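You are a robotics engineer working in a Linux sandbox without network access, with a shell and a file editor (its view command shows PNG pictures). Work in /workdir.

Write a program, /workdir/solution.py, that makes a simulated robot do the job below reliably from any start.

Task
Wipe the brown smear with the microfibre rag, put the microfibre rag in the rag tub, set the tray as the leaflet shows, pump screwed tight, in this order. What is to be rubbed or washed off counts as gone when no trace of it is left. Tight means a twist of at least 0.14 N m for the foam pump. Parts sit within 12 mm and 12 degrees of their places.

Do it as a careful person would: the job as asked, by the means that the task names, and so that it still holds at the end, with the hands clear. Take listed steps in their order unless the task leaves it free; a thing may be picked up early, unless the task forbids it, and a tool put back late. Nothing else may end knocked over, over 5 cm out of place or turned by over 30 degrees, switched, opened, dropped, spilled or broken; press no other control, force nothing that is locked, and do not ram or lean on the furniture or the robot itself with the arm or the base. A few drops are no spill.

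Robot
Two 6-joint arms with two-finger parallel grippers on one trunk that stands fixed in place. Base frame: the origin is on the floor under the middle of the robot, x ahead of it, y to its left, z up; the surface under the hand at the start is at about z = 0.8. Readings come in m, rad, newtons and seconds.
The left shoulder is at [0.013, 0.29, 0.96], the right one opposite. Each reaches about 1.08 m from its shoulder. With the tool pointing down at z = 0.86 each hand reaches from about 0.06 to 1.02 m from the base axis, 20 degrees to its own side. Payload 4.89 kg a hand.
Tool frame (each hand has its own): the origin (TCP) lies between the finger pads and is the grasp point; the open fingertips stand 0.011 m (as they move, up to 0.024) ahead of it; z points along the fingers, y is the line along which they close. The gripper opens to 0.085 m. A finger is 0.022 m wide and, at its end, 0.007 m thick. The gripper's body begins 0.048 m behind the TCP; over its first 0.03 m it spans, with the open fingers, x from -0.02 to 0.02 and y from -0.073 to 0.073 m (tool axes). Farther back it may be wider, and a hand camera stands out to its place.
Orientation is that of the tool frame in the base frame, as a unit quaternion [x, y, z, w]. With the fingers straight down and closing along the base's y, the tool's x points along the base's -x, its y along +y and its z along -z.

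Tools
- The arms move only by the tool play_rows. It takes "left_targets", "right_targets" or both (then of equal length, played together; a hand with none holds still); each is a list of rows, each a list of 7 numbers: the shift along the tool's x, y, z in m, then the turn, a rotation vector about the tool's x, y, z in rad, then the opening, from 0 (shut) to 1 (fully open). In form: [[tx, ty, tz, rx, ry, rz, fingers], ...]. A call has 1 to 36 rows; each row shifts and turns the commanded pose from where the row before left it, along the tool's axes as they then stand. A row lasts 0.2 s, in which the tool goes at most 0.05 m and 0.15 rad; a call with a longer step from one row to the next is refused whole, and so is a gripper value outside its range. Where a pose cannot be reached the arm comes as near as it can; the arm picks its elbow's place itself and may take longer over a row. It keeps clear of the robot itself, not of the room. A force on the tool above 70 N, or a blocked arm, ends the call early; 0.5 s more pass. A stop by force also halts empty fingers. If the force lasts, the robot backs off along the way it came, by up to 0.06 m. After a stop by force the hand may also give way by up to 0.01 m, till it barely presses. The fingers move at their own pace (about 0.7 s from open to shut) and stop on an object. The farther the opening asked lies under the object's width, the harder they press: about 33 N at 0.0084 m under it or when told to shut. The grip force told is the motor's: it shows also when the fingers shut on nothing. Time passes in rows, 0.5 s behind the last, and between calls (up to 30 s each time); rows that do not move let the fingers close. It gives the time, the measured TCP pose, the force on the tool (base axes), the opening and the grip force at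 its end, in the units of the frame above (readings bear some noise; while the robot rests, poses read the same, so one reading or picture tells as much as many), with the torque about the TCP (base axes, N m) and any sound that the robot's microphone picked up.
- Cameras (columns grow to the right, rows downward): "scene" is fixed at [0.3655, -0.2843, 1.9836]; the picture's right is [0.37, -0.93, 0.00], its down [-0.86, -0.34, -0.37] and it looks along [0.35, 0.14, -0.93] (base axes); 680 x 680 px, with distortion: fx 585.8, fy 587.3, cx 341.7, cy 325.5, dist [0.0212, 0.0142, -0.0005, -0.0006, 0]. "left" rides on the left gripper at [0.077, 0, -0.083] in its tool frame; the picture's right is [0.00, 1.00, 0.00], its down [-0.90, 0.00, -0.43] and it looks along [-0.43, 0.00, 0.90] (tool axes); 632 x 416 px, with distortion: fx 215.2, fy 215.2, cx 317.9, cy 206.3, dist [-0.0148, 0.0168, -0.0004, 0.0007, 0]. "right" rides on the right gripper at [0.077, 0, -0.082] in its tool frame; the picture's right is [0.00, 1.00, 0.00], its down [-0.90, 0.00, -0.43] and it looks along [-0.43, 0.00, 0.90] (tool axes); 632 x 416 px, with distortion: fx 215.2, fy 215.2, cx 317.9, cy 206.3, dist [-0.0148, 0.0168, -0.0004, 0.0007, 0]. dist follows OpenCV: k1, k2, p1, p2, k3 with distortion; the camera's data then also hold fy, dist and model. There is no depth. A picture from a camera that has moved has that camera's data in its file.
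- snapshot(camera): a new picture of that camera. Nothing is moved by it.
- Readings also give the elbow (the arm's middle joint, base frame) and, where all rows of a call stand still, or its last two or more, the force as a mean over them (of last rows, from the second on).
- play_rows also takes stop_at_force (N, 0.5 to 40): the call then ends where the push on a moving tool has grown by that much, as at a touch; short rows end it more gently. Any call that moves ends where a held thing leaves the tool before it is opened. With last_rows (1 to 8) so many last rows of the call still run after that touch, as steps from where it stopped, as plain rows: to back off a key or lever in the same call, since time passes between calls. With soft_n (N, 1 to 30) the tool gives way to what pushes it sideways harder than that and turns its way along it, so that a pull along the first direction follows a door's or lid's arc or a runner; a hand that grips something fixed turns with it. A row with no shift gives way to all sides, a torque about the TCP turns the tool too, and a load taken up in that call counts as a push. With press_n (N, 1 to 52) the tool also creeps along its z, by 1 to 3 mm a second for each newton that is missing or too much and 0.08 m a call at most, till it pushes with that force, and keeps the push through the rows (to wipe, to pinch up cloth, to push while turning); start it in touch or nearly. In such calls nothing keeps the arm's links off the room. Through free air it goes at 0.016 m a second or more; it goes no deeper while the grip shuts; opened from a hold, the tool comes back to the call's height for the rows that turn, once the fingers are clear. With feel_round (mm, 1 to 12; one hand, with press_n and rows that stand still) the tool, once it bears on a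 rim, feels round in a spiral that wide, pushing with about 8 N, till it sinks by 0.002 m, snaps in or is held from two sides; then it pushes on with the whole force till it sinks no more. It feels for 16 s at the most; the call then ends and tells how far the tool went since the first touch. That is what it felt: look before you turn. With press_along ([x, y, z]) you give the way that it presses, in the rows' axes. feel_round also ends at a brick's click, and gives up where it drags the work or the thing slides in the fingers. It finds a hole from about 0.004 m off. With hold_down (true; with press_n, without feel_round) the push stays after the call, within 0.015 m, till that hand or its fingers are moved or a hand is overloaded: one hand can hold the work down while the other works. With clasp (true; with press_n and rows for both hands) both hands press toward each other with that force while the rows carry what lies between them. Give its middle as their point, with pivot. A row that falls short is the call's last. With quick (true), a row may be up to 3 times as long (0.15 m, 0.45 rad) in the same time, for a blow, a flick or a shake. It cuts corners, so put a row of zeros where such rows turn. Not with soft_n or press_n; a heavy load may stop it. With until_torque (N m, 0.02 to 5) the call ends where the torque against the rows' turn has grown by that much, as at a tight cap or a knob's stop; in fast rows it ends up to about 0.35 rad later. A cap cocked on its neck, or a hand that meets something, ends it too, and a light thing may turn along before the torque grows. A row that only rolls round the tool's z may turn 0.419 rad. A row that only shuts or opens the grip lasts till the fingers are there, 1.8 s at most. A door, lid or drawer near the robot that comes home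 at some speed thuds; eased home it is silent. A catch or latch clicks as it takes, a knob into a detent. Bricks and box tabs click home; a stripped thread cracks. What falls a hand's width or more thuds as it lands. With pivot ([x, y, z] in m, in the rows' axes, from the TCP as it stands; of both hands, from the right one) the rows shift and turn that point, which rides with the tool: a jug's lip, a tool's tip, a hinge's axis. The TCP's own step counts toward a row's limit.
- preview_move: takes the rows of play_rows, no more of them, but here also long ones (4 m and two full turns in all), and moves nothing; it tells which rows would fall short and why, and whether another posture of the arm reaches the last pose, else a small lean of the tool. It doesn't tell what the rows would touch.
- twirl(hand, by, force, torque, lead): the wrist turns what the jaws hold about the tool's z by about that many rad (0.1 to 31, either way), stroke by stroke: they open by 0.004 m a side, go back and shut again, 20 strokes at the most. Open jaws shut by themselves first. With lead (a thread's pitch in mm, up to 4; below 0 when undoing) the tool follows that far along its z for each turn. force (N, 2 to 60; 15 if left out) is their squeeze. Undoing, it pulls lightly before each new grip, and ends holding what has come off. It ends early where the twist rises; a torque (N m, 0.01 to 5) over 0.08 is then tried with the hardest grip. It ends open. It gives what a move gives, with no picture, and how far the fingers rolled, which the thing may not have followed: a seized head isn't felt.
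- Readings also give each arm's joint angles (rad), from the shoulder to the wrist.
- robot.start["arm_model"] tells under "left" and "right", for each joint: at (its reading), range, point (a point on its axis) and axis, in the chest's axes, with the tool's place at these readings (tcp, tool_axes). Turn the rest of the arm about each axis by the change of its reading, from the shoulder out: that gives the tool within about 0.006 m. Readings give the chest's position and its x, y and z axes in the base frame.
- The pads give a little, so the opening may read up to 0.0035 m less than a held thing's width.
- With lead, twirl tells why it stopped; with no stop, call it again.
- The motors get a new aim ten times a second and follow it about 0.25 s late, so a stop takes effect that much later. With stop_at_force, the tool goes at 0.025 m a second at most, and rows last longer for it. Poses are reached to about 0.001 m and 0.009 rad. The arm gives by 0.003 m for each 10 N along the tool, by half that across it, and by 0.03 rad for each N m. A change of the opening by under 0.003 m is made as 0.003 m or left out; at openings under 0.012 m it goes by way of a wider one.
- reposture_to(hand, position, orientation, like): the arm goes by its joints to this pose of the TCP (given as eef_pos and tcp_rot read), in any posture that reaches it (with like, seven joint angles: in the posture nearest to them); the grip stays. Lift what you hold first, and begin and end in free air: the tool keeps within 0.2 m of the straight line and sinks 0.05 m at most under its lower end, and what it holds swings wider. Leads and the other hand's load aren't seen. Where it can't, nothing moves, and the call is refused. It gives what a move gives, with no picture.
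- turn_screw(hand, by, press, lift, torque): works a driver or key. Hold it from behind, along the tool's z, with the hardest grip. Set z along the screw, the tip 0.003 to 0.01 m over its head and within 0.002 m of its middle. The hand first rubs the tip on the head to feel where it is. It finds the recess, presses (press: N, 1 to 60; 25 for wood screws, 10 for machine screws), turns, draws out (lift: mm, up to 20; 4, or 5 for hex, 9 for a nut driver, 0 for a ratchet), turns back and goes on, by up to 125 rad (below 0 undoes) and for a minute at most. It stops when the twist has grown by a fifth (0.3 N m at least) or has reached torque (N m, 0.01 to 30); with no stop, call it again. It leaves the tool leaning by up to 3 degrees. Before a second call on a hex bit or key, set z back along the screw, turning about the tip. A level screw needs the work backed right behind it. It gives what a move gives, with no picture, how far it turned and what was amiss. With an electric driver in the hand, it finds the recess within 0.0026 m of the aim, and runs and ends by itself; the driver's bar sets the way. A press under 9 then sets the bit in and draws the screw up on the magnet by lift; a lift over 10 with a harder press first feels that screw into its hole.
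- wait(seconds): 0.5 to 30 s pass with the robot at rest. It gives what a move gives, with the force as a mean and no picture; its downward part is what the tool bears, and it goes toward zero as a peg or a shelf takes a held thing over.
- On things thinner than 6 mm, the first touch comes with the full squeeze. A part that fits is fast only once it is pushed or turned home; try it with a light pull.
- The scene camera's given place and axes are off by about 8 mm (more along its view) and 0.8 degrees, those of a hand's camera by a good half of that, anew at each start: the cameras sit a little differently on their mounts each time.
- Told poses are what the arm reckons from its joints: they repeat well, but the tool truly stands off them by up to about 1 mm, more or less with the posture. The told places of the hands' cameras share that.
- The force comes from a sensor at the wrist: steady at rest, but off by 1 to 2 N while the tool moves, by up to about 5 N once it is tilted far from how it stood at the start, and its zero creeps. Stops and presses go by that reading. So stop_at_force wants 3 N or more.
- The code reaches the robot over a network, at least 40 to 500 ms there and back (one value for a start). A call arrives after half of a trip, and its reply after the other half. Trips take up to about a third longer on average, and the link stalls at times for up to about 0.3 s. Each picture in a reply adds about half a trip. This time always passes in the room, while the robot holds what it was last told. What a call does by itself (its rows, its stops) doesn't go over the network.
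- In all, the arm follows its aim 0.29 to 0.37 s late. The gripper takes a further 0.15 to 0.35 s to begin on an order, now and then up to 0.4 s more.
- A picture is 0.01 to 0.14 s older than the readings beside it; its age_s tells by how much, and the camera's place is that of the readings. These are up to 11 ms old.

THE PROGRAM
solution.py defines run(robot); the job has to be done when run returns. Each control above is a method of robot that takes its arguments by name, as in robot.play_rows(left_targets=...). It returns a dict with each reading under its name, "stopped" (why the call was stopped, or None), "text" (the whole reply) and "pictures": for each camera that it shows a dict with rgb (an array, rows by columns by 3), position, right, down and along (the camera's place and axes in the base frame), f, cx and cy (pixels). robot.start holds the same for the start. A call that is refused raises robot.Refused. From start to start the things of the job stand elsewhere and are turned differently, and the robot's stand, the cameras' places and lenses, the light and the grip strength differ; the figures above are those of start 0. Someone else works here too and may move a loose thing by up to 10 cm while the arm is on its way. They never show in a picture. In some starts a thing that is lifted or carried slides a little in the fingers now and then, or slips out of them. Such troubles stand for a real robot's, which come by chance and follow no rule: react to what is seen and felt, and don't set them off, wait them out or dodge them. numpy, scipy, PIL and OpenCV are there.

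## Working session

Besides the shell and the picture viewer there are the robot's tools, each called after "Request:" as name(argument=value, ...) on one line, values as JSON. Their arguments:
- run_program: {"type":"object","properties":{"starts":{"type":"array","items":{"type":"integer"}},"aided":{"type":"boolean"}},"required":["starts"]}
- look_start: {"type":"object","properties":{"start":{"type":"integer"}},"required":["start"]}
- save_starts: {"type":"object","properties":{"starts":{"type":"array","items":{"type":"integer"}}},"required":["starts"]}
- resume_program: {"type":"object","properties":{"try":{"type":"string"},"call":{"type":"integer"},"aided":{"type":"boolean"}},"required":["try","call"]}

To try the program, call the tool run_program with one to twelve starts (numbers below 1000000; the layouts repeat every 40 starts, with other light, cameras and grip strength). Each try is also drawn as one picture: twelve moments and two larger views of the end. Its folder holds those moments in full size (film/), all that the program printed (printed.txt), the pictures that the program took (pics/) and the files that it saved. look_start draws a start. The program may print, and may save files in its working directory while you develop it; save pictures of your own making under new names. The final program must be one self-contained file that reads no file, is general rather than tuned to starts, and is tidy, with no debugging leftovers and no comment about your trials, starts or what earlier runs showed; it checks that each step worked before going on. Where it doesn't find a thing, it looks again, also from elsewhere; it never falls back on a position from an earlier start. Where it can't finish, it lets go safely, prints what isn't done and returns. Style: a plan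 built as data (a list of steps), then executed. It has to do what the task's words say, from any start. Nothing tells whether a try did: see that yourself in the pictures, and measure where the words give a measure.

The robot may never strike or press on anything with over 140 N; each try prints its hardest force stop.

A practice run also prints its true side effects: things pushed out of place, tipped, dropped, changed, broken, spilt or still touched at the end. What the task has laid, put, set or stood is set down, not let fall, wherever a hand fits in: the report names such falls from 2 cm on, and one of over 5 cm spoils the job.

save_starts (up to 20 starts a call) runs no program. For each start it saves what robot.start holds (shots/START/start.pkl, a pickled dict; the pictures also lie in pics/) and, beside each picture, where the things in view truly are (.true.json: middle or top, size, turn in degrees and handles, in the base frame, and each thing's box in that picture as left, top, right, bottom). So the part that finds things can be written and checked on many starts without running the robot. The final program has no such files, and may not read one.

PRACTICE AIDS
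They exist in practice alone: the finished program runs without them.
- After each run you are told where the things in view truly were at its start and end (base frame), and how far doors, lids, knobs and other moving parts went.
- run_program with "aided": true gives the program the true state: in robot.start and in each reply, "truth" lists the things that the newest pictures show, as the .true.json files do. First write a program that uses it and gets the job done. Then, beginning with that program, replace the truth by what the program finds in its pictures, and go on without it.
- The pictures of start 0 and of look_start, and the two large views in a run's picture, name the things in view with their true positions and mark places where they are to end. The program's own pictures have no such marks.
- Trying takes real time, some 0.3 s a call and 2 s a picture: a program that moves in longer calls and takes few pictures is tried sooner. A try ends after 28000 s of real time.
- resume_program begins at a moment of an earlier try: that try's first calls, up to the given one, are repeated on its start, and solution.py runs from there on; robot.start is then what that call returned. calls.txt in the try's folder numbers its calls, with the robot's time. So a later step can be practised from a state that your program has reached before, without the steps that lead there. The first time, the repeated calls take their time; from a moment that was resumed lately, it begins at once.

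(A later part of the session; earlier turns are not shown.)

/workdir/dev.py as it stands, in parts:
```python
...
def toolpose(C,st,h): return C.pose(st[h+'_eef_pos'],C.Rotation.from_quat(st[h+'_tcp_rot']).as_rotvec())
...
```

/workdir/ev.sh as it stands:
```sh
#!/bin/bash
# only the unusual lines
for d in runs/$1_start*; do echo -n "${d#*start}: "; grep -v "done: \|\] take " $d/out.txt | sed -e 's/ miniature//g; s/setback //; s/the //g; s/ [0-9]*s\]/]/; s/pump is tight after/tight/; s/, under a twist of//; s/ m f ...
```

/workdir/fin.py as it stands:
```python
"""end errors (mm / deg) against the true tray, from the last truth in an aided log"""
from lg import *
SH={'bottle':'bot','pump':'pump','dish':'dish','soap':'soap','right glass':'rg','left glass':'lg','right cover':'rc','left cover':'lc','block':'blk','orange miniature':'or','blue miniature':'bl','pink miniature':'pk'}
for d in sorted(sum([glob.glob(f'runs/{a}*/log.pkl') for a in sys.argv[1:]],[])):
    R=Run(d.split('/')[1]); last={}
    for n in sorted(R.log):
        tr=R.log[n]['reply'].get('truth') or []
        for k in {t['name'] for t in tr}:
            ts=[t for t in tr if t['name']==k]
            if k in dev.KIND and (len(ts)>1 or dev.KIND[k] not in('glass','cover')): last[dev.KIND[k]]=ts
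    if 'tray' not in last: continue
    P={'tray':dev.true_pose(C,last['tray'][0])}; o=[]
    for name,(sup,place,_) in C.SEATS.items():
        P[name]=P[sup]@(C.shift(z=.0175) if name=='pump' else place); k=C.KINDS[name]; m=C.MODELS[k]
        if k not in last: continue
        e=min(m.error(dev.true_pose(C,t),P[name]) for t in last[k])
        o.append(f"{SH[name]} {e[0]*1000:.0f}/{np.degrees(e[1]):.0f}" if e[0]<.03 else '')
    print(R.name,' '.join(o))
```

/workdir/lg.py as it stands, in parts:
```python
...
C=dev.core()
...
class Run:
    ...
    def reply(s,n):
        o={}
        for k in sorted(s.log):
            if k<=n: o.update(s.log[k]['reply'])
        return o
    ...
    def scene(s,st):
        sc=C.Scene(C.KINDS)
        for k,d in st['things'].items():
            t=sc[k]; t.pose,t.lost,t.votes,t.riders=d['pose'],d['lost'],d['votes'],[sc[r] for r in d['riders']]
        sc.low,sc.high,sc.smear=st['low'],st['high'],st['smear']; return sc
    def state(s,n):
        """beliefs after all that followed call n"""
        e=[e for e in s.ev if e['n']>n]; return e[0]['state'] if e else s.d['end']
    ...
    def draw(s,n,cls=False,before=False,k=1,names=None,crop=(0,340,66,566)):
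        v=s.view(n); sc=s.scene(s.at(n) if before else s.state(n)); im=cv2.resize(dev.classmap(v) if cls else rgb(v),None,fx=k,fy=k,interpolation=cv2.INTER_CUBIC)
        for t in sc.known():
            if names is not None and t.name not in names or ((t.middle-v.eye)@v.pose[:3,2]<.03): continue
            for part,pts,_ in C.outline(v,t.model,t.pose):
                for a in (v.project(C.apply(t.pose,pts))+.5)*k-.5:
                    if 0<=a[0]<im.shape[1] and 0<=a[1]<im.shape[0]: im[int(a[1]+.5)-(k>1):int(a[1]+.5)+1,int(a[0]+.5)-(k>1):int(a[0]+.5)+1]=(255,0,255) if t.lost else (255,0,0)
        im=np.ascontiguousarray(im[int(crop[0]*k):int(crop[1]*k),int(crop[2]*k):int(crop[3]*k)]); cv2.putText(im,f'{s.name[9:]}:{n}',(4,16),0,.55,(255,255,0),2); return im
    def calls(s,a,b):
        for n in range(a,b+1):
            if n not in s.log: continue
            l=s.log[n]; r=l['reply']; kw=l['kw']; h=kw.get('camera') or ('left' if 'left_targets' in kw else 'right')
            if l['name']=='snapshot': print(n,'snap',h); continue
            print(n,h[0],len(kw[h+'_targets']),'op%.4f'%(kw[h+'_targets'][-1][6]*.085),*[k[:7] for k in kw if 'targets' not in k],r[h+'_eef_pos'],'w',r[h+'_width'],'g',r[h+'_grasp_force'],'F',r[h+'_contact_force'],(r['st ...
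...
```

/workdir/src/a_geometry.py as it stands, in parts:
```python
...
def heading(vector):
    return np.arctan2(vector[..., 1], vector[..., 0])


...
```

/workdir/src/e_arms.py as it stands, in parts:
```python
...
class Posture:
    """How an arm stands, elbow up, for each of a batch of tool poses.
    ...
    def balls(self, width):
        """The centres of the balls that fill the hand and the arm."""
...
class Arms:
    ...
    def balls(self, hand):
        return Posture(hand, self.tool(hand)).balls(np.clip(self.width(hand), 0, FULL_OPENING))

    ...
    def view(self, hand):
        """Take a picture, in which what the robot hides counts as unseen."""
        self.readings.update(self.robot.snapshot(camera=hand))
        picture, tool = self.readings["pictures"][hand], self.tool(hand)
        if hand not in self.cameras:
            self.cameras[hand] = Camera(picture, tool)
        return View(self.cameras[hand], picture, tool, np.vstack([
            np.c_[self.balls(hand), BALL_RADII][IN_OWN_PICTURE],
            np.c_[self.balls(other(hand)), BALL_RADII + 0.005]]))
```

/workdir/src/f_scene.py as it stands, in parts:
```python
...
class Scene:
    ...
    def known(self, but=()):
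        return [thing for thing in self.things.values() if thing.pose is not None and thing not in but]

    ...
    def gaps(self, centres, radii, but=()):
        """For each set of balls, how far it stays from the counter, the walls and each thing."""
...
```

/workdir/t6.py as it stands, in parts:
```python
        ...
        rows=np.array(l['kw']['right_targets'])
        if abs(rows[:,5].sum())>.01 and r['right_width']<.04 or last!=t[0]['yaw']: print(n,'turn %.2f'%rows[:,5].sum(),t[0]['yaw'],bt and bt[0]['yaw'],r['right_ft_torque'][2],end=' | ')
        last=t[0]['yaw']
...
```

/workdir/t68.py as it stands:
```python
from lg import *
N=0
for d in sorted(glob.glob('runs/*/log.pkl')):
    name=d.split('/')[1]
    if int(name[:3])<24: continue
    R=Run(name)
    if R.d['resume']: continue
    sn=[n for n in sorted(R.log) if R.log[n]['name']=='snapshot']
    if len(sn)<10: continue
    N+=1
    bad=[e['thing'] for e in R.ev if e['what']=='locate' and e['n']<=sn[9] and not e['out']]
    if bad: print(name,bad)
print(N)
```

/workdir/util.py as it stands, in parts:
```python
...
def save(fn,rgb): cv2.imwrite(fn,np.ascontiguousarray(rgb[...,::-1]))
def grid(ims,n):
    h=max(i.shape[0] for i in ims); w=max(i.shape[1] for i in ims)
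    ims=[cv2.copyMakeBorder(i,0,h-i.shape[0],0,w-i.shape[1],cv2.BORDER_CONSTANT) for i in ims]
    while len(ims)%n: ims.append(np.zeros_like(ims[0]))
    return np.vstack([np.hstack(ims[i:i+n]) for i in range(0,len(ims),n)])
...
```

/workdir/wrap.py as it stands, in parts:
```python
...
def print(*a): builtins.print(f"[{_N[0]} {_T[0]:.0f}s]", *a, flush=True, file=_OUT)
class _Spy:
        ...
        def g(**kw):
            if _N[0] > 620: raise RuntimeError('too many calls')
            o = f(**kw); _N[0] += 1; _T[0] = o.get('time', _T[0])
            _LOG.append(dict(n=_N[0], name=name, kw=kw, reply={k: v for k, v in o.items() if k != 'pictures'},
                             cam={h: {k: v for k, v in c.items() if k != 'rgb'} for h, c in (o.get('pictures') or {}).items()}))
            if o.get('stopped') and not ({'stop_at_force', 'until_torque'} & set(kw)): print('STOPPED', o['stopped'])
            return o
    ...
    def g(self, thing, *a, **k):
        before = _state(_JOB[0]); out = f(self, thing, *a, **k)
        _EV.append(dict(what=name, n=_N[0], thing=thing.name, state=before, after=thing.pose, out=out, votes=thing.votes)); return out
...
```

Request:
run_program(starts=[2123,2143,2146,2147,2149,2152,2154,2155], aided=true)

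```text
start 2123: the program ran to its end; ended at 823 s after 364 calls; force stops 0; side effects: none; picture: runs/058_start2123/film.png
truly, at the start (base frame, m): microfibre rag middle [0.631, 0.087, 0.807], its own corners [[0.536, 0.146, 0.805], [0.53, 0.135, 0.808], [0.729, 0.125, 0.807], [0.733, 0.126, 0.805]], 53% lying open; brown smear middle [0.678, 0.285, 0.8], turned -90.0 degrees; tub top [0.724, 0.477, 0.804], turned -89.0 degrees; guest tray middle [0.635, 0.086, 0.812], turned -102.0 degrees; foam wash bottle middle [0.7, -0.457, 0.862], turned -80.0 degrees; miniature block middle [0.614, -0.232, 0.812], turned 7.0 degrees; body lotion miniature middle [0.774, -0.169, 0.841], turned 100.0 degrees; mouth rinse miniature middle [0.684, -0.368, 0.841], turned -101.0 degrees; face gel miniature middle [0.967, -0.333, 0.841], turned -12.0 degrees; tooth glass middle [1.037, 0.301, 0.843], turned 113.0 degrees; glass cover middle [0.813, 0.324, 0.808], turned 8.0 degrees; tooth glass middle [0.909, 0.321, 0.843], turned -77.0 degrees; glass cover middle [0.878, 0.129, 0.808], turned -83.0 degrees; china dish middle [0.468, -0.346, 0.808], turned 116.0 degrees; guest soap middle [0.9, -0.443, 0.811], turned -115.0 degrees; foam pump middle [0.799, -0.322, 0.817], turned 176.0 degrees
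truly, at the end (base frame, m): microfibre rag middle [0.728, 0.469, 0.816], its own corners [[0.744, 0.431, 0.805], [0.755, 0.445, 0.805], [0.702, 0.41, 0.805], [0.705, 0.412, 0.805]], 32% lying open; tub top [0.724, 0.477, 0.804], turned -89.0 degrees; guest tray middle [0.633, 0.082, 0.812], turned -102.0 degrees; foam wash bottle middle [0.713, 0.067, 0.866], turned -102.0 degrees; miniature block middle [0.555, 0.099, 0.816], turned 78.0 degrees; body lotion miniature middle [0.564, 0.137, 0.85], turned -101.0 degrees; mouth rinse miniature middle [0.555, 0.099, 0.85], turned -104.0 degrees; face gel miniature middle [0.547, 0.06, 0.85], turned -101.0 degrees; tooth glass middle [0.632, -0.009, 0.847], turned 105.0 degrees; glass cover middle [0.632, -0.01, 0.884], turned -8.0 degrees; tooth glass middle [0.669, 0.165, 0.847], turned -92.0 degrees; glass cover middle [0.668, 0.164, 0.884], turned -82.0 degrees; china dish middle [0.633, 0.082, 0.812], turned 79.0 degrees; guest soap middle [0.633, 0.081, 0.819], turned -103.0 degrees; foam pump middle [0.706, 0.069, 0.904], turned -102.0 degrees

start 2143: the program ran to its end; ended at 1077 s after 470 calls; force stops 0; side effects: none; picture: runs/058_start2143/film.png
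truly, at the start (base frame, m): microfibre rag middle [0.734, -0.148, 0.807], its own corners [[0.633, -0.098, 0.805], [0.629, -0.109, 0.808], [0.827, -0.1, 0.807], [0.832, -0.099, 0.805]], 52% lying open; brown smear middle [0.678, 0.135, 0.8], turned -90.0 degrees; tub top [0.711, 0.354, 0.804], turned -105.0 degrees; guest tray middle [0.738, -0.148, 0.812], turned -97.0 degrees; foam wash bottle middle [0.945, -0.476, 0.862], turned -3.0 degrees; miniature block middle [0.595, -0.435, 0.812], turned -18.0 degrees; body lotion miniature middle [1.101, -0.425, 0.841], turned 141.0 degrees; mouth rinse miniature middle [0.795, -0.384, 0.841], turned -73.0 degrees; face gel miniature middle [0.708, -0.4, 0.841], turned -27.0 degrees; tooth glass middle [0.847, 0.07, 0.843], turned -101.0 degrees; glass cover middle [0.726, 0.14, 0.808], turned -122.0 degrees; tooth glass middle [0.921, 0.157, 0.843], turned -99.0 degrees; glass cover middle [0.828, 0.187, 0.808], turned -127.0 degrees; china dish middle [0.55, -0.556, 0.808], turned 23.0 degrees; guest soap middle [0.67, -0.704, 0.811], turned 80.0 degrees; foam pump middle [0.869, -0.505, 0.811], turned 39.0 degrees
truly, at the end (base frame, m): microfibre rag middle [0.713, 0.355, 0.818], its own corners [[0.725, 0.307, 0.806], [0.744, 0.315, 0.805], [0.633, 0.34, 0.814], [0.659, 0.337, 0.809]], 31% lying open; tub top [0.711, 0.354, 0.804], turned -105.0 degrees; guest tray middle [0.738, -0.148, 0.812], turned -97.0 degrees; foam wash bottle middle [0.821, -0.158, 0.866], turned -98.0 degrees; miniature block middle [0.66, -0.139, 0.816], turned 83.0 degrees; body lotion miniature middle [0.665, -0.099, 0.85], turned -94.0 degrees; mouth rinse miniature middle [0.795, -0.384, 0.841], turned -73.0 degrees; face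 gel miniature middle [0.656, -0.178, 0.85], turned -96.0 degrees; tooth glass middle [0.745, -0.239, 0.847], turned -124.0 degrees; glass cover middle [0.764, -0.063, 0.884], turned -145.0 degrees; tooth glass middle [0.765, -0.062, 0.847], turned -111.0 degrees; glass cover middle [0.746, -0.238, 0.884], turned -152.0 degrees; china dish middle [0.739, -0.148, 0.812], turned 83.0 degrees; guest soap middle [0.739, -0.149, 0.819], turned 82.0 degrees; foam pump middle [0.813, -0.156, 0.904], turned -99.0 degrees

start 2146: the program ran to its end; ended at 913 s after 355 calls; force stops 0; side effects: none; picture: runs/058_start2146/film.png
truly, at the start (base frame, m): microfibre rag middle [0.754, -0.026, 0.807], its own corners [[0.652, 0.022, 0.805], [0.648, 0.01, 0.808], [0.846, 0.025, 0.807], [0.851, 0.026, 0.805]], 53% lying open; brown smear middle [0.678, 0.235, 0.8], turned -90.0 degrees; tub top [0.712, 0.468, 0.804], turned -63.0 degrees; guest tray middle [0.758, -0.026, 0.812], turned -95.0 degrees; foam wash bottle middle [0.544, -0.493, 0.862], turned -54.0 degrees; miniature block middle [0.613, -0.38, 0.812], turned -26.0 degrees; body lotion miniature middle [0.972, -0.312, 0.841], turned 78.0 degrees; mouth rinse miniature middle [0.932, -0.364, 0.841], turned 53.0 degrees; face gel miniature middle [0.844, -0.459, 0.841], turned -170.0 degrees; tooth glass middle [0.921, 0.38, 0.843], turned -53.0 degrees; glass cover middle [0.792, 0.233, 0.808], turned -93.0 degrees; tooth glass middle [0.891, 0.278, 0.843], turned -70.0 degrees; glass cover middle [0.684, 0.235, 0.808], turned -71.0 degrees; china dish middle [0.802, -0.388, 0.808], turned 18.0 degrees; guest soap middle [0.707, -0.522, 0.811], turned -159.0 degrees; foam pump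 middle [0.77, -0.329, 0.813], turned 10.0 degrees
truly, at the end (base frame, m): microfibre rag middle [0.717, 0.468, 0.816], its own corners [[0.678, 0.508, 0.805], [0.664, 0.49, 0.812], [0.758, 0.537, 0.805], [0.735, 0.517, 0.806]], 32% lying open; tub top [0.712, 0.468, 0.804], turned -63.0 degrees; guest tray middle [0.758, -0.026, 0.812], turned -95.0 degrees; foam wash bottle middle [0.843, -0.034, 0.866], turned -95.0 degrees; miniature block middle [0.68, -0.018, 0.816], turned 85.0 degrees; body lotion miniature middle [0.684, 0.021, 0.85], turned -95.0 degrees; mouth rinse miniature middle [0.681, -0.018, 0.85], turned -94.0 degrees; face gel miniature middle [0.677, -0.057, 0.85], turned -94.0 degrees; tooth glass middle [0.783, 0.061, 0.847], turned -81.0 degrees; glass cover middle [0.769, -0.116, 0.884], turned -101.0 degrees; tooth glass middle [0.768, -0.116, 0.847], turned -88.0 degrees; glass cover middle [0.783, 0.061, 0.884], turned -67.0 degrees; china dish middle [0.757, -0.026, 0.812], turned 85.0 degrees; guest soap middle [0.757, -0.026, 0.819], turned -95.0 degrees; foam pump middle [0.835, -0.034, 0.904], turned -94.0 degrees

start 2147: the program ran to its end; ended at 755 s after 347 calls; force stops 0; side effects: none; picture: runs/058_start2147/film.png
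truly, at the start (base frame, m): microfibre rag middle [0.531, -0.206, 0.807], its own corners [[0.425, -0.171, 0.805], [0.422, -0.183, 0.808], [0.617, -0.146, 0.807], [0.622, -0.144, 0.805]], 53% lying open; brown smear middle [0.578, 0.085, 0.8], turned -90.0 degrees; tub top [0.716, 0.306, 0.804], turned -73.0 degrees; guest tray middle [0.535, -0.206, 0.812], turned -89.0 degrees; foam wash bottle middle [0.412, -0.551, 0.862], turned -42.0 degrees; miniature block middle [0.399, -0.437, 0.812], turned -20.0 degrees; body lotion miniature middle [0.58, -0.462, 0.841], turned -46.0 degrees; mouth rinse miniature middle [0.707, -0.532, 0.841], turned 53.0 degrees; face gel miniature middle [0.607, -0.512, 0.841], turned -90.0 degrees; tooth glass middle [0.752, -0.008, 0.843], turned 55.0 degrees; glass cover middle [0.624, 0.015, 0.808], turned -59.0 degrees; tooth glass middle [0.83, 0.102, 0.843], turned 39.0 degrees; glass cover middle [0.533, 0.102, 0.808], turned -86.0 degrees; china dish middle [0.658, -0.611, 0.808], turned -149.0 degrees; guest soap middle [0.853, -0.612, 0.811], turned 133.0 degrees; foam pump middle [0.797, -0.387, 0.826], turned 0.0 degrees
truly, at the end (base frame, m): microfibre rag middle [0.719, 0.315, 0.815], its own corners [[0.646, 0.344, 0.805], [0.632, 0.327, 0.805], [0.731, 0.381, 0.806], [0.729, 0.377, 0.805]], 37% lying open; tub top [0.716, 0.306, 0.804], turned -73.0 degrees; guest tray middle [0.535, -0.206, 0.812], turned -89.0 degrees; foam wash bottle middle [0.619, -0.2, 0.866], turned -90.0 degrees; miniature block middle [0.456, -0.208, 0.816], turned 91.0 degrees; body lotion miniature middle [0.456, -0.169, 0.85], turned -88.0 degrees; mouth rinse miniature middle [0.456, -0.208, 0.85], turned -89.0 degrees;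 face gel miniature middle [0.457, -0.248, 0.85], turned -91.0 degrees; tooth glass middle [0.555, -0.295, 0.847], turned 40.0 degrees; glass cover middle [0.555, -0.296, 0.884], turned -33.0 degrees; tooth glass middle [0.552, -0.118, 0.847], turned 16.0 degrees; glass cover middle [0.552, -0.119, 0.884], turned -120.0 degrees; china dish middle [0.534, -0.207, 0.812], turned 91.0 degrees; guest soap middle [0.533, -0.206, 0.819], turned 92.0 degrees; foam pump middle [0.611, -0.201, 0.904], turned -86.0 degrees

start 2149: the program ran to its end; ended at 819 s after 354 calls; force stops 0; side effects: none; picture: runs/058_start2149/film.png
truly, at the start (base frame, m): microfibre rag middle [0.712, -0.067, 0.807], its own corners [[0.607, -0.026, 0.805], [0.604, -0.038, 0.808], [0.801, -0.012, 0.807], [0.806, -0.01, 0.805]], 53% lying open; brown smear middle [0.628, 0.185, 0.8], turned -90.0 degrees; tub top [0.626, 0.303, 0.804], turned -83.0 degrees; guest tray middle [0.716, -0.068, 0.812], turned -92.0 degrees; foam wash bottle middle [0.814, -0.414, 0.862], turned 77.0 degrees; miniature block middle [0.474, -0.325, 0.812], turned -50.0 degrees; body lotion miniature middle [0.654, -0.495, 0.841], turned 95.0 degrees; mouth rinse miniature middle [1.005, -0.434, 0.841], turned -179.0 degrees; face gel miniature middle [0.591, -0.36, 0.841], turned -135.0 degrees; tooth glass middle [0.942, 0.176, 0.843], turned 122.0 degrees; glass cover middle [0.595, 0.152, 0.808], turned 171.0 degrees; tooth glass middle [0.842, 0.213, 0.843], turned -93.0 degrees; glass cover middle [0.692, 0.159, 0.808], turned 20.0 degrees; china dish middle [0.565, -0.575, 0.808], turned 95.0 degrees; guest soap middle [0.782, -0.586, 0.811], turned 46.0 degrees; foam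 pump middle [0.907, -0.519, 0.811], turned 167.0 degrees
truly, at the end (base frame, m): microfibre rag middle [0.637, 0.325, 0.818], its own corners [[0.635, 0.386, 0.805], [0.618, 0.384, 0.805], [0.71, 0.363, 0.807], [0.692, 0.363, 0.809]], 28% lying open; guest tray middle [0.716, -0.068, 0.812], turned -92.0 degrees; foam wash bottle middle [0.8, -0.071, 0.866], turned -93.0 degrees; miniature block middle [0.638, -0.064, 0.816], turned -92.0 degrees; body lotion miniature middle [0.638, -0.025, 0.85], turned -91.0 degrees; mouth rinse miniature middle [0.638, -0.063, 0.85], turned -91.0 degrees; face gel miniature middle [0.636, -0.104, 0.85], turned -91.0 degrees; tooth glass middle [0.737, 0.022, 0.847], turned 44.0 degrees; glass cover middle [0.737, 0.021, 0.884], turned 167.0 degrees; tooth glass middle [0.73, -0.158, 0.847], turned -117.0 degrees; glass cover middle [0.73, -0.158, 0.884], turned -15.0 degrees; china dish middle [0.716, -0.067, 0.812], turned 88.0 degrees; guest soap middle [0.718, -0.067, 0.819], turned 88.0 degrees; foam pump middle [0.792, -0.071, 0.904], turned -93.0 degrees; rag tub middle [0.627, 0.318, 0.822], turned -83.0 degrees

start 2152: the program ran to its end; ended at 817 s after 353 calls; force stops 0; side effects: none; picture: runs/058_start2152/film.png
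truly, at the start (base frame, m): microfibre rag middle [0.779, -0.037, 0.807], its own corners [[0.672, -0.003, 0.805], [0.669, -0.016, 0.808], [0.864, 0.024, 0.807], [0.868, 0.026, 0.805]], 53% lying open; brown smear middle [0.728, 0.235, 0.8], turned -90.0 degrees; tub top [0.761, 0.469, 0.804], turned -57.0 degrees; guest tray middle [0.783, -0.037, 0.812], turned -88.0 degrees; foam wash bottle middle [0.791, -0.355, 0.862], turned 15.0 degrees; miniature block middle [0.855, -0.431, 0.812], turned -3.0 degrees; body lotion miniature middle [0.661, -0.259, 0.841], turned -4.0 degrees; mouth rinse miniature middle [1.007, -0.462, 0.841], turned 20.0 degrees; face gel miniature middle [0.602, -0.296, 0.841], turned -45.0 degrees; tooth glass middle [0.71, 0.212, 0.843], turned 71.0 degrees; glass cover middle [0.83, 0.237, 0.808], turned 100.0 degrees; tooth glass middle [0.923, 0.301, 0.843], turned -90.0 degrees; glass cover middle [1.013, 0.295, 0.808], turned -167.0 degrees; china dish middle [0.675, -0.523, 0.808], turned -115.0 degrees; guest soap middle [0.997, -0.351, 0.811], turned -3.0 degrees; foam pump middle [0.869, -0.328, 0.817], turned 37.0 degrees
truly, at the end (base frame, m): microfibre rag middle [0.76, 0.471, 0.817], its own corners [[0.717, 0.484, 0.805], [0.71, 0.467, 0.805], [0.782, 0.555, 0.807], [0.781, 0.554, 0.805]], 32% lying open; tub top [0.761, 0.471, 0.804], turned -58.0 degrees; guest tray middle [0.783, -0.037, 0.812], turned -88.0 degrees; foam wash bottle middle [0.868, -0.033, 0.866], turned -88.0 degrees; miniature block middle [0.706, -0.042, 0.816], turned 93.0 degrees; body lotion miniature middle [0.704, -0.002, 0.85], turned -86.0 degrees; mouth rinse miniature middle [0.707, -0.042, 0.85], turned -88.0 degrees; face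 gel miniature middle [0.708, -0.082, 0.85], turned -89.0 degrees; tooth glass middle [0.798, 0.052, 0.847], turned 63.0 degrees; glass cover middle [0.805, -0.125, 0.884], turned 75.0 degrees; tooth glass middle [0.805, -0.126, 0.847], turned -127.0 degrees; glass cover middle [0.799, 0.052, 0.884], turned -175.0 degrees; china dish middle [0.785, -0.037, 0.812], turned -88.0 degrees; guest soap middle [0.786, -0.037, 0.819], turned 92.0 degrees; foam pump middle [0.861, -0.033, 0.904], turned -88.0 degrees

start 2154: the program ran to its end; ended at 823 s after 380 calls; force stops 0; side effects: none; picture: runs/058_start2154/film.png
truly, at the start (base frame, m): microfibre rag middle [0.772, -0.12, 0.807], its own corners [[0.665, -0.085, 0.805], [0.662, -0.097, 0.808], [0.857, -0.059, 0.807], [0.862, -0.057, 0.805]], 53% lying open; brown smear middle [0.678, 0.185, 0.8], turned -90.0 degrees; tub top [0.702, 0.428, 0.804], turned -98.0 degrees; guest tray middle [0.776, -0.12, 0.812], turned -88.0 degrees; foam wash bottle middle [0.891, -0.467, 0.862], turned 91.0 degrees; miniature block middle [0.603, -0.377, 0.812], turned 52.0 degrees; body lotion miniature middle [0.713, -0.526, 0.841], turned -7.0 degrees; mouth rinse miniature middle [0.799, -0.337, 0.841], turned 156.0 degrees; face gel miniature middle [0.697, -0.341, 0.841], turned -124.0 degrees; tooth glass middle [0.899, 0.115, 0.843], turned 71.0 degrees; glass cover middle [0.802, 0.094, 0.808], turned 13.0 degrees; tooth glass middle [0.787, 0.268, 0.843], turned 15.0 degrees; glass cover middle [0.708, 0.115, 0.808], turned 29.0 degrees; china dish middle [0.583, -0.534, 0.808], turned -99.0 degrees; guest soap middle [0.838, -0.646, 0.811], turned 87.0 degrees; foam pump middle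 [0.996, -0.404, 0.811], turned 117.0 degrees
truly, at the end (base frame, m): microfibre rag middle [0.699, 0.437, 0.817], its own corners [[0.671, 0.484, 0.806], [0.656, 0.473, 0.805], [0.724, 0.492, 0.805], [0.725, 0.476, 0.811]], 33% lying open; tub top [0.702, 0.428, 0.804], turned -98.0 degrees; guest tray middle [0.776, -0.12, 0.812], turned -88.0 degrees; foam wash bottle middle [0.859, -0.118, 0.866], turned -89.0 degrees; miniature block middle [0.698, -0.123, 0.816], turned 92.0 degrees; body lotion miniature middle [0.697, -0.084, 0.85], turned -89.0 degrees; mouth rinse miniature middle [0.698, -0.123, 0.85], turned -89.0 degrees; face gel miniature middle [0.699, -0.164, 0.85], turned -87.0 degrees; tooth glass middle [0.797, -0.209, 0.847], turned 47.0 degrees; glass cover middle [0.797, -0.209, 0.884], turned -8.0 degrees; tooth glass middle [0.791, -0.031, 0.847], turned -21.0 degrees; glass cover middle [0.791, -0.031, 0.884], turned 10.0 degrees; china dish middle [0.775, -0.12, 0.812], turned -88.0 degrees; guest soap middle [0.775, -0.119, 0.819], turned 93.0 degrees; foam pump middle [0.851, -0.118, 0.904], turned -90.0 degrees

start 2155: the program ran to its end; ended at 777 s after 364 calls; force stops 0; side effects: none; picture: runs/058_start2155/film.png
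truly, at the start (base frame, m): microfibre rag middle [0.688, -0.146, 0.807], its own corners [[0.583, -0.105, 0.805], [0.58, -0.117, 0.808], [0.777, -0.09, 0.807], [0.781, -0.088, 0.805]], 53% lying open; brown smear middle [0.678, 0.135, 0.8], turned -90.0 degrees; tub top [0.694, 0.323, 0.804], turned -54.0 degrees; guest tray middle [0.692, -0.146, 0.812], turned -91.0 degrees; foam wash bottle middle [0.982, -0.484, 0.862], turned -75.0 degrees; miniature block middle [0.663, -0.541, 0.812], turned 26.0 degrees; body lotion miniature middle [0.779, -0.58, 0.841], turned 118.0 degrees; mouth rinse miniature middle [0.464, -0.229, 0.841], turned 10.0 degrees; face gel miniature middle [0.616, -0.342, 0.841], turned 79.0 degrees; tooth glass middle [0.589, 0.107, 0.843], turned -42.0 degrees; glass cover middle [0.775, 0.095, 0.808], turned -103.0 degrees; tooth glass middle [0.974, 0.114, 0.843], turned -117.0 degrees; glass cover middle [0.865, 0.109, 0.808], turned -4.0 degrees; china dish middle [0.94, -0.649, 0.808], turned -17.0 degrees; guest soap middle [0.72, -0.404, 0.811], turned -166.0 degrees; foam pump middle [0.719, -0.674, 0.811], turned 34.0 degrees
truly, at the end (base frame, m): microfibre rag middle [0.704, 0.323, 0.814], its own corners [[0.739, 0.318, 0.805], [0.794, 0.347, 0.808], [0.724, 0.262, 0.807], [0.725, 0.263, 0.805]], 37% lying open; tub top [0.694, 0.323, 0.804], turned -54.0 degrees; guest tray middle [0.692, -0.146, 0.812], turned -91.0 degrees; foam wash bottle middle [0.775, -0.149, 0.866], turned -92.0 degrees; miniature block middle [0.613, -0.144, 0.816], turned 89.0 degrees; body lotion miniature middle [0.614, -0.105, 0.85], turned -92.0 degrees; mouth rinse miniature middle [0.614, -0.144, 0.85], turned -90.0 degrees;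 face gel miniature middle [0.613, -0.184, 0.85], turned -92.0 degrees; tooth glass middle [0.712, -0.057, 0.847], turned -65.0 degrees; glass cover middle [0.707, -0.235, 0.884], turned -117.0 degrees; tooth glass middle [0.708, -0.234, 0.847], turned -137.0 degrees; glass cover middle [0.712, -0.058, 0.884], turned -28.0 degrees; china dish middle [0.692, -0.146, 0.812], turned 89.0 degrees; guest soap middle [0.692, -0.146, 0.819], turned -90.0 degrees; foam pump middle [0.768, -0.149, 0.904], turned -91.0 degrees
```

```bash
cd /workdir && W=900 ./ev.sh 058; python fin.py 058; python t68.py | tail -4
```

```text
2123: [202] tight 9.5 rad 0.70 N m;[364] real 1335 cpu 124;

2143: [176] tight 9.5 rad 0.38 N m;[323] (put blue in its place): blue was not gripped: stopped in row 13 (right hand): force on tool changed by as much as was asked; commanded pose now lies on row's line, as far along as tool got;[337] (put blue in its place): blue was not gripped: stopped in row 13 (right hand): force on tool changed by as much as was asked; commanded pose now lies on row's line, as far along as tool got;[351] (put blue in its place): blue was not gripped: stopped in row 12 (right hand): force on tool changed by as much as was asked; commanded pose now lies on row's line, as far along as tool got;[365] (put blue in its place): blue was not gripped: stopped in row 13 (right hand): force on tool changed by as much as was asked; commanded pose now lies on row's line, as far along as tool got;[379] (put blue in its place): blue was not gripped: stopped in row 13 (right hand): fo

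2146: [164] tight 9.4 rad 0.47 N m;[204] (put soap in its place): soap was not gripped: fingers stand 0.0540 m apart;[206] soap is 0.049;[355] real 1380 cpu 112;

2147: [45] (clear smear): left cover was not gripped: fingers stand 0.0536 m apart;[47] left cover is 0.077;[185] tight 9.4 rad 0.26 N m;[347] real 1259 cpu 115;

2149: [90] tub is 0.013;[141] pump has caught 0.014;[191] tight 9.5 rad 0.36 N m;[354] real 1351 cpu 104;

2152: [161] tight 9.5 rad 0.41 N m;[353] real 1313 cpu 114;

2154: [148] STOPPED stopped in row 1 (right hand): held thing left tool; commanded pose is now measured one;[148] (put pump in bottle): pump has slipped out of fingers;[218] tight 9.5 rad 0.56 N m;[380] real 1307 cpu 123;

2155: [190] tight 9.4 rad 0.26 N m;[364] real 1284 cpu 106;

058_start2123 bot 4/0 pump 4/0 dish 0/1 soap 1/1 rg 1/0 lg 1/0 rc 2/0 lc 2/0 blk 1/0 or 1/1 bl 1/2 pk 1/1
058_start2143 bot 1/1 pump 2/2 dish 1/0 soap 1/1 rg 1/0 lg 1/0 rc 2/0 lc 3/0 blk 1/0 or 1/3  pk 2/1
058_start2146 bot 1/0 pump 1/1 dish 1/0 soap 1/0 rg 1/0 lg 1/0 rc 2/0 lc 1/0 blk 2/0 or 2/0 bl 2/1 pk 2/1
058_start2147 bot 5/1 pump 4/3 dish 1/0 soap 2/1 rg 1/0 lg 2/0 rc 2/0 lc 3/0 blk 1/0 or 2/1 bl 1/0 pk 1/2
058_start2149 bot 1/1 pump 1/1 dish 1/0 soap 2/0 rg 1/0 lg 2/0 rc 1/0 lc 1/0 blk 2/0 or 0/1 bl 3/1 pk 1/1
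058_start2152 bot 1/0 pump 2/0 dish 2/0 soap 3/0 rg 2/0 lg 1/0 rc 2/0 lc 2/0 blk 3/1 or 3/2 bl 4/0 pk 4/1
058_start2154 bot 2/1 pump 2/2 dish 1/0 soap 1/1 rg 1/0 lg 1/0 rc 1/0 lc 1/0 blk 1/0 or 2/1 bl 1/1 pk 2/1
058_start2155 bot 2/1 pump 2/0 dish 0/0 soap 0/1 rg 1/0 lg 1/0 rc 1/0 lc 1/0 blk 1/0 or 1/1 bl 2/1 pk 1/1
057_start2128 ['tray']
058_start2143 ['pump']
058_start2155 ['pump']
109
```

```bash
cd /workdir && grep "take blue\|NOT DONE" runs/058_start2143/out.txt; cat > t73.py <<'E'
from lg import *
R=Run('058_start2143')
R.calls(317,338)
for e in R.ev:
    if e['what']!='view' and e['thing']=='stand': print(e['n'],e['out'],e['after'][:3,3],np.degrees(C.heading(e['after'][:3,0])))
sn=[n for n in sorted(R.log) if R.log[n]['name']=='snapshot' and 316<n<336]; print(sn)
st=R.state(321); sc=R.scene(st)
for n in (321,):
    r=R.reply(n); T=dev.toolpose(C,r,'right'); print(T)
    P=C.Posture('right',T); b=P.balls(r['right_width']); g=sc.gaps(b[None],C.BALL_RADII); print(dict(zip(['ctr','wx','wy']+[t.name for t in sc.known()],g[0].round(4))))
    print(r['right_ft_torque'],R.reply(n-1)['right_ft_torque'],r['right_elbow'])
save('v/a.png',grid([R.draw(n,crop=(0,416,0,632)) for n in sn[:6]],3))
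E
python t73.py; sed -n 1,58p src/e_arms.py
```

```text
[319 789s] take blue miniature right cost 0.09 w 0.027 tilt 0 roll 1.4 to the block
[333 815s] take blue miniature right cost 0.09 w 0.027 tilt 0 roll 1.4 to the block
[347 841s] take blue miniature right cost 0.10 w 0.027 tilt 0 roll 1.4 to the block
[361 867s] take blue miniature right cost 0.09 w 0.027 tilt 0 roll 1.4 to the block
[375 893s] take blue miniature right cost 0.09 w 0.027 tilt 0 roll 1.4 to the block
[389 919s] take blue miniature right cost 0.09 w 0.027 tilt 0 roll 1.4 to the block
[415 968s] take blue miniature right cost 0.13 w 0.027 tilt 0 roll 1.4 to the block
[425 987s] take blue miniature right cost 0.13 w 0.027 tilt 0 roll 1.4 to the block
[435 1007s] take blue miniature right cost 0.13 w 0.027 tilt 0 roll 1.4 to the block
[445 1026s] take blue miniature right cost 0.13 w 0.027 tilt 0 roll 1.4 to the block
[455 1046s] take blue miniature right cost 0.13 w 0.027 tilt 0 roll 1.4 to the block
[465 1066s] take blue miniature right cost 0.13 w 0.027 tilt 0 roll 1.4 to the block
[470 1077s] NOT DONE ['put the blue miniature in its place', 'check the tray'] real 1606 cpu 143
317 snap right
318 r 5 op0.0530 [0.7954, -0.3826, 0.9515] w 0.0529 g 0.0 F [-0.2, -0.5, -0.8] 
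319 snap right
320 r 3 op0.0530 [0.7957, -0.3832, 0.9306] w 0.0524 g 0.0 F [-0.1, -0.6, -0.2] 
321 r 13 op0.0530 stop_at [0.796, -0.3832, 0.8792] w 0.0524 g 0.2 F [-0.8, -0.6, 0.3] stopped in row 13 (right hand): the force on the tool changed by as mu
322 r 1 op0.0530 [0.7959, -0.3832, 0.8793] w 0.0524 g 0.2 F [-0.5, -0.6, -0.1] 
323 r 4 op0.0530 [0.7956, -0.3833, 0.9643] w 0.0529 g 0.0 F [-0.1, -0.7, -1.1] 
324 r 12 op0.0530 [0.7876, -0.3833, 0.9753] w 0.0529 g 0.1 F [-0.1, 0.0, -1.3] 
325 snap right
326 r 13 op0.0530 [0.8244, -0.4884, 0.921] w 0.0524 g 0.1 F [1.5, 0.0, 0.3] 
327 snap right
328 r 11 op0.0530 [0.7999, -0.3764, 0.9751] w 0.0524 g 0.1 F [-0.9, -0.9, -0.8] 
329 snap right
330 r 3 op0.0530 [0.8056, -0.3512, 0.9538] w 0.0524 g 0.0 F [-1.8, -1.3, -0.7] 
331 snap right
332 r 5 op0.0530 [0.7955, -0.3826, 0.9511] w 0.0529 g 0.1 F [0.0, -0.3, -0.9] 
333 snap right
334 r 3 op0.0530 [0.7958, -0.3835, 0.9303] w 0.0524 g 0.1 F [-0.2, -0.7, -0.1] 
335 r 13 op0.0530 stop_at [0.7968, -0.3831, 0.879] w 0.0524 g 0.0 F [-0.8, -0.4, 0.1] stopped in row 13 (right hand): the force on the tool changed by as mu
336 r 1 op0.0530 [0.7969, -0.383, 0.8791] w 0.0524 g 0.0 F [-0.4, -0.4, -0.2] 
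337 r 4 op0.0530 [0.7966, -0.3833, 0.964] w 0.0529 g 0.0 F [0.0, -0.8, -0.4] 
338 r 12 op0.0530 [0.7872, -0.3837, 0.9756] w 0.0529 g 0.1 F [-0.1, -0.1, -0.8] 
24 True [ 0.8753 -0.3838  0.8   ] -179.52849088446027
112 True [ 0.9017 -0.303   0.8   ] 163.2702835820707
[317, 319, 325, 327, 329, 331, 333]
[[-0.0057  1.     -0.      0.796 ]
 [ 1.      0.0057  0.0057 -0.3832]
 [ 0.0057  0.     -1.      0.8792]
 [ 0.      0.      0.      1.    ]]
{'ctr': np.float64(0.04), 'wx': np.float64(0.04), 'wy': np.float64(0.04), 'tray': np.float64(0.04), 'leaflet': np.float64(0.04), 'tub': np.float64(0.04), 'stand': np.float64(0.04), 'bottle': np.float64(0.04), 'block': np.float64(0.04), 'dish': np.float64(0.04), 'soap': np.float64(0.04), 'pump': np.float64(0.04), 'orange miniature': np.float64(0.04), 'blue miniature': np.float64(0.0122), 'pink miniature': np.float64(0.0305), 'right glass': np.float64(0.04), 'left glass': np.float64(0.04), 'right cover': np.float64(0.04), 'left cover': np.float64(0.04)}
[0.08, -0.07, -0.01] [0.04, -0.01, 0.0] [0.3281, -0.4491, 1.288]


# ------------------------------------------------------------------ arms

SIDE = {"left": 1.0, "right": -1.0}
UPPER_ARM, FOREARM, WRIST_ASIDE, WRIST_AHEAD, HAND_LENGTH = 0.425, 0.392, 0.134, 0.1, 0.2421
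FULL_OPENING, ROLL_LIMIT = 0.085, 3.0
ROW_SHIFT, ROW_TURN, MOST_ROWS = 0.045, 0.14, 36
DOWN = spin("y", np.pi)

# Balls that fill the hand: x, y, z, radius, and the share of a fingertip's place that they add.
FINGER_BALLS = np.array(
    [(x, .004, z, .0045, 1) for x in (-.0068, 0, .0068) for z in (-.0042, -.012, -.02)]
    + [(x * side, y, z, r, share) for side in (-1, 1) for x, y, z, r, share in (
        (.004, .008, -.03, .008, 1), (.004, .016, -.048, .014, 1), (.012, .01, -.058, .009, .5),
        (.004, .041, -.061, .014, .5))]
    + [(0, .027, -.069, .022, 0), (0, .053, -.069, .022, 0)])
BODY_BALLS = np.array([(0, 0, -.069, .022), (.082, 0, -.094, .027), (.05, 0, -.11, .022),
                       (-.047, 0, -.092, .02), (-.047, 0, -.108, .02),
                       (0, 0, -.1, .043), (0, 0, -.145, .043), (0, 0, -.19, .043), (0, 0, -HAND_LENGTH, .058)])
ARM_RADII = np.repeat([0.062, 0.055, 0.055, 0.05], [4, 7, 2, 1])
BALL_RADII = np.concatenate([FINGER_BALLS[:, 3], FINGER_BALLS[:, 3], BODY_BALLS[:, 3], ARM_RADII])
IN_OWN_PICTURE = slice(2 * len(FINGER_BALLS) + 1)


def other(hand):
    return HANDS[1 - HANDS.index(hand)]


def fingertip(width):
    """How far ahead of the TCP the fingers end at this opening."""
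    return np.sqrt(0.0575 ** 2 - (width / 2 - 0.0057) ** 2) - 0.033


def hand_balls(width):
    """The centres of the hand's balls in the tool's frame."""
    tip = np.stack(np.broadcast_arrays(0.0, width / 2, fingertip(width)), -1)
    finger = FINGER_BALLS[:, :3] + FINGER_BALLS[:, 4:] * tip[..., None, :]
    body = np.broadcast_to(BODY_BALLS[:, :3], finger.shape[:-2] + (len(BODY_BALLS), 3))
    return np.concatenate([finger, finger * [1, -1, 1], body], -2)


class Posture:
    """How an arm stands, elbow up, for each of a batch of tool poses.

    `ease` is below 0 where the arm cannot take the pose, and 1 where it is far from all limits.
    """

    def __init__(self, hand, tools):
        self.side, self.tools = SIDE[hand], tools
        self.shoulder = np.array([0.06, 0.42 * self.side, 0.96])
        self.wrist = tools[..., :3, 3] - HAND_LENGTH * tools[..., :3, 2]
        flat = norm((self.wrist - self.shoulder)[..., :2]).clip(0.15)
        pan = heading(self.wrist - self.shoulder) + self.side * np.arcsin(WRIST_ASIDE / flat)
        self.ahead = np.stack([np.cos(pan), np.sin(pan), 0 * pan], -1)
        self.aside = np.cross(UP, self.ahead)
        sideways = np.einsum("...i,...ij->...j", self.aside, tools[..., :3, :3])
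        self.pitch = np.arctan2(-np.sum(self.ahead * tools[..., :3, 2], -1), -tools[..., 2, 2])
```

View /workdir/v/a.png

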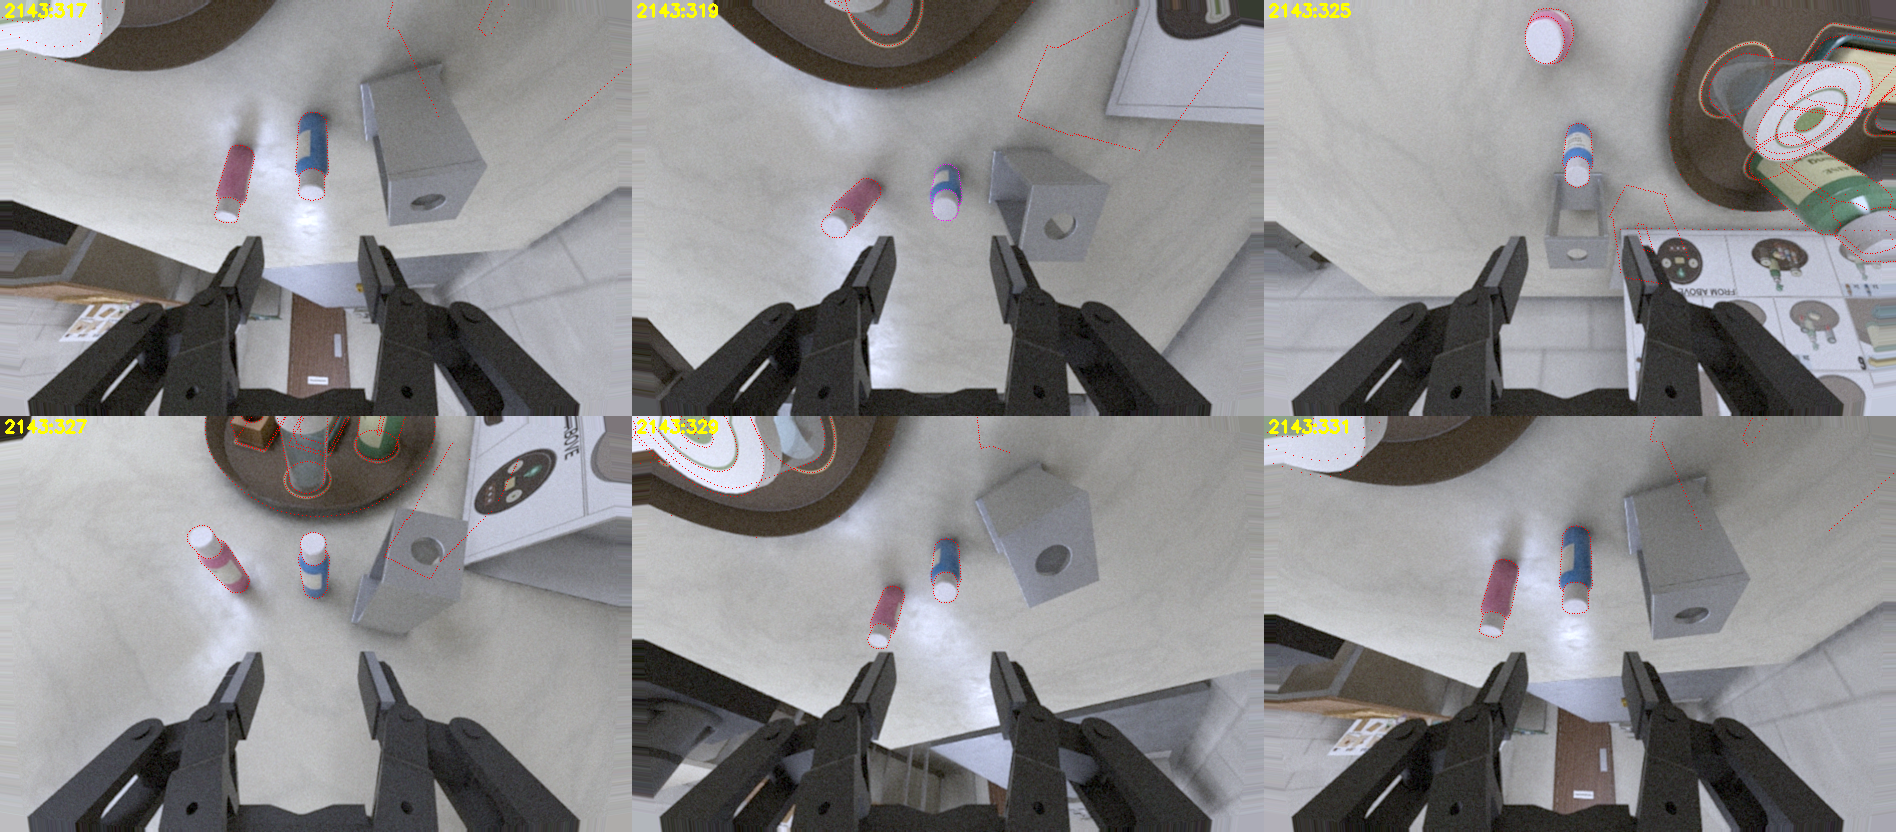

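```bash
cd /workdir && ls src && wc -l src/* && grep -n "stand" src/*.py | head -100
```

```text
a_geometry.py
b_models.py
c_views.py
d_fitting.py
e_arms.py
f_scene.py
g_planning.py
h_skills.py
i_job.py
    93 src/a_geometry.py
   194 src/b_models.py
   155 src/c_views.py
   302 src/d_fitting.py
   144 src/e_arms.py
   319 src/f_scene.py
   360 src/g_planning.py
   302 src/h_skills.py
   460 src/i_job.py
  2329 total
src/b_models.py:157:    "stand": Model("steel", [box("steel white card murk", low, high) for low, high in (
src/e_arms.py:44:    """How an arm stands, elbow up, for each of a batch of tool poses.
src/f_scene.py:8:LIGHT_KINDS = MODELS.keys() - {"tray", "tub", "leaflet", "stand", "pump"}
src/f_scene.py:151:        """Find the counter's four edges; walls stand at the far one and the left one."""
src/f_scene.py:171:        for thing in self.known([*but, self["stand"], self["leaflet"]]):
src/f_scene.py:180:        Colours may make up for poor edges, but not for the stand: glare on the counter looks like steel.
src/f_scene.py:191:            by_colour = thing.kind != "stand" and (score > CONVINCING or hinted and backed > UNBACKED)
src/f_scene.py:248:        if thing.name == "stand":
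src/f_scene.py:250:        if thing.name in ("stand", "leaflet"):
src/g_planning.py:95:    """The cost of gripping or letting go in these poses, of standing off from them and of rising."""
src/h_skills.py:106:        """Advance from the stand-off and grip a thing, or back off again if it is not there."""
src/h_skills.py:114:            trouble = f"the fingers stand {self.arms.width(hand):.4f} m apart"
src/h_skills.py:194:        """Set the held thing down at a goal, let go and see how it stands. On the counter the pump may roll away."""
src/i_job.py:5:KINDS = {"tray": "tray", "leaflet": "leaflet", "tub": "tub", "stand": "stand", "bottle": "bottle",
src/i_job.py:101:        """Move aside what stands on the smear, or so near that the rag would sweep it along."""
src/i_job.py:279:    def stand_bottle(self):
src/i_job.py:286:        """Take a close look at how the pump lies, and at its stand if that is near, and put it in the bottle."""
src/i_job.py:287:        pump, stand = self.scene["pump"], self.scene["stand"]
src/i_job.py:288:        self.stand_bottle()
src/i_job.py:290:        if norm(stand.middle - pump.middle) < 0.13:
src/i_job.py:291:            self.scene.locate(stand, views, within=0.11)
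src/i_job.py:431:    Step("stand the bottle on the tray", Job.stand_bottle),
```

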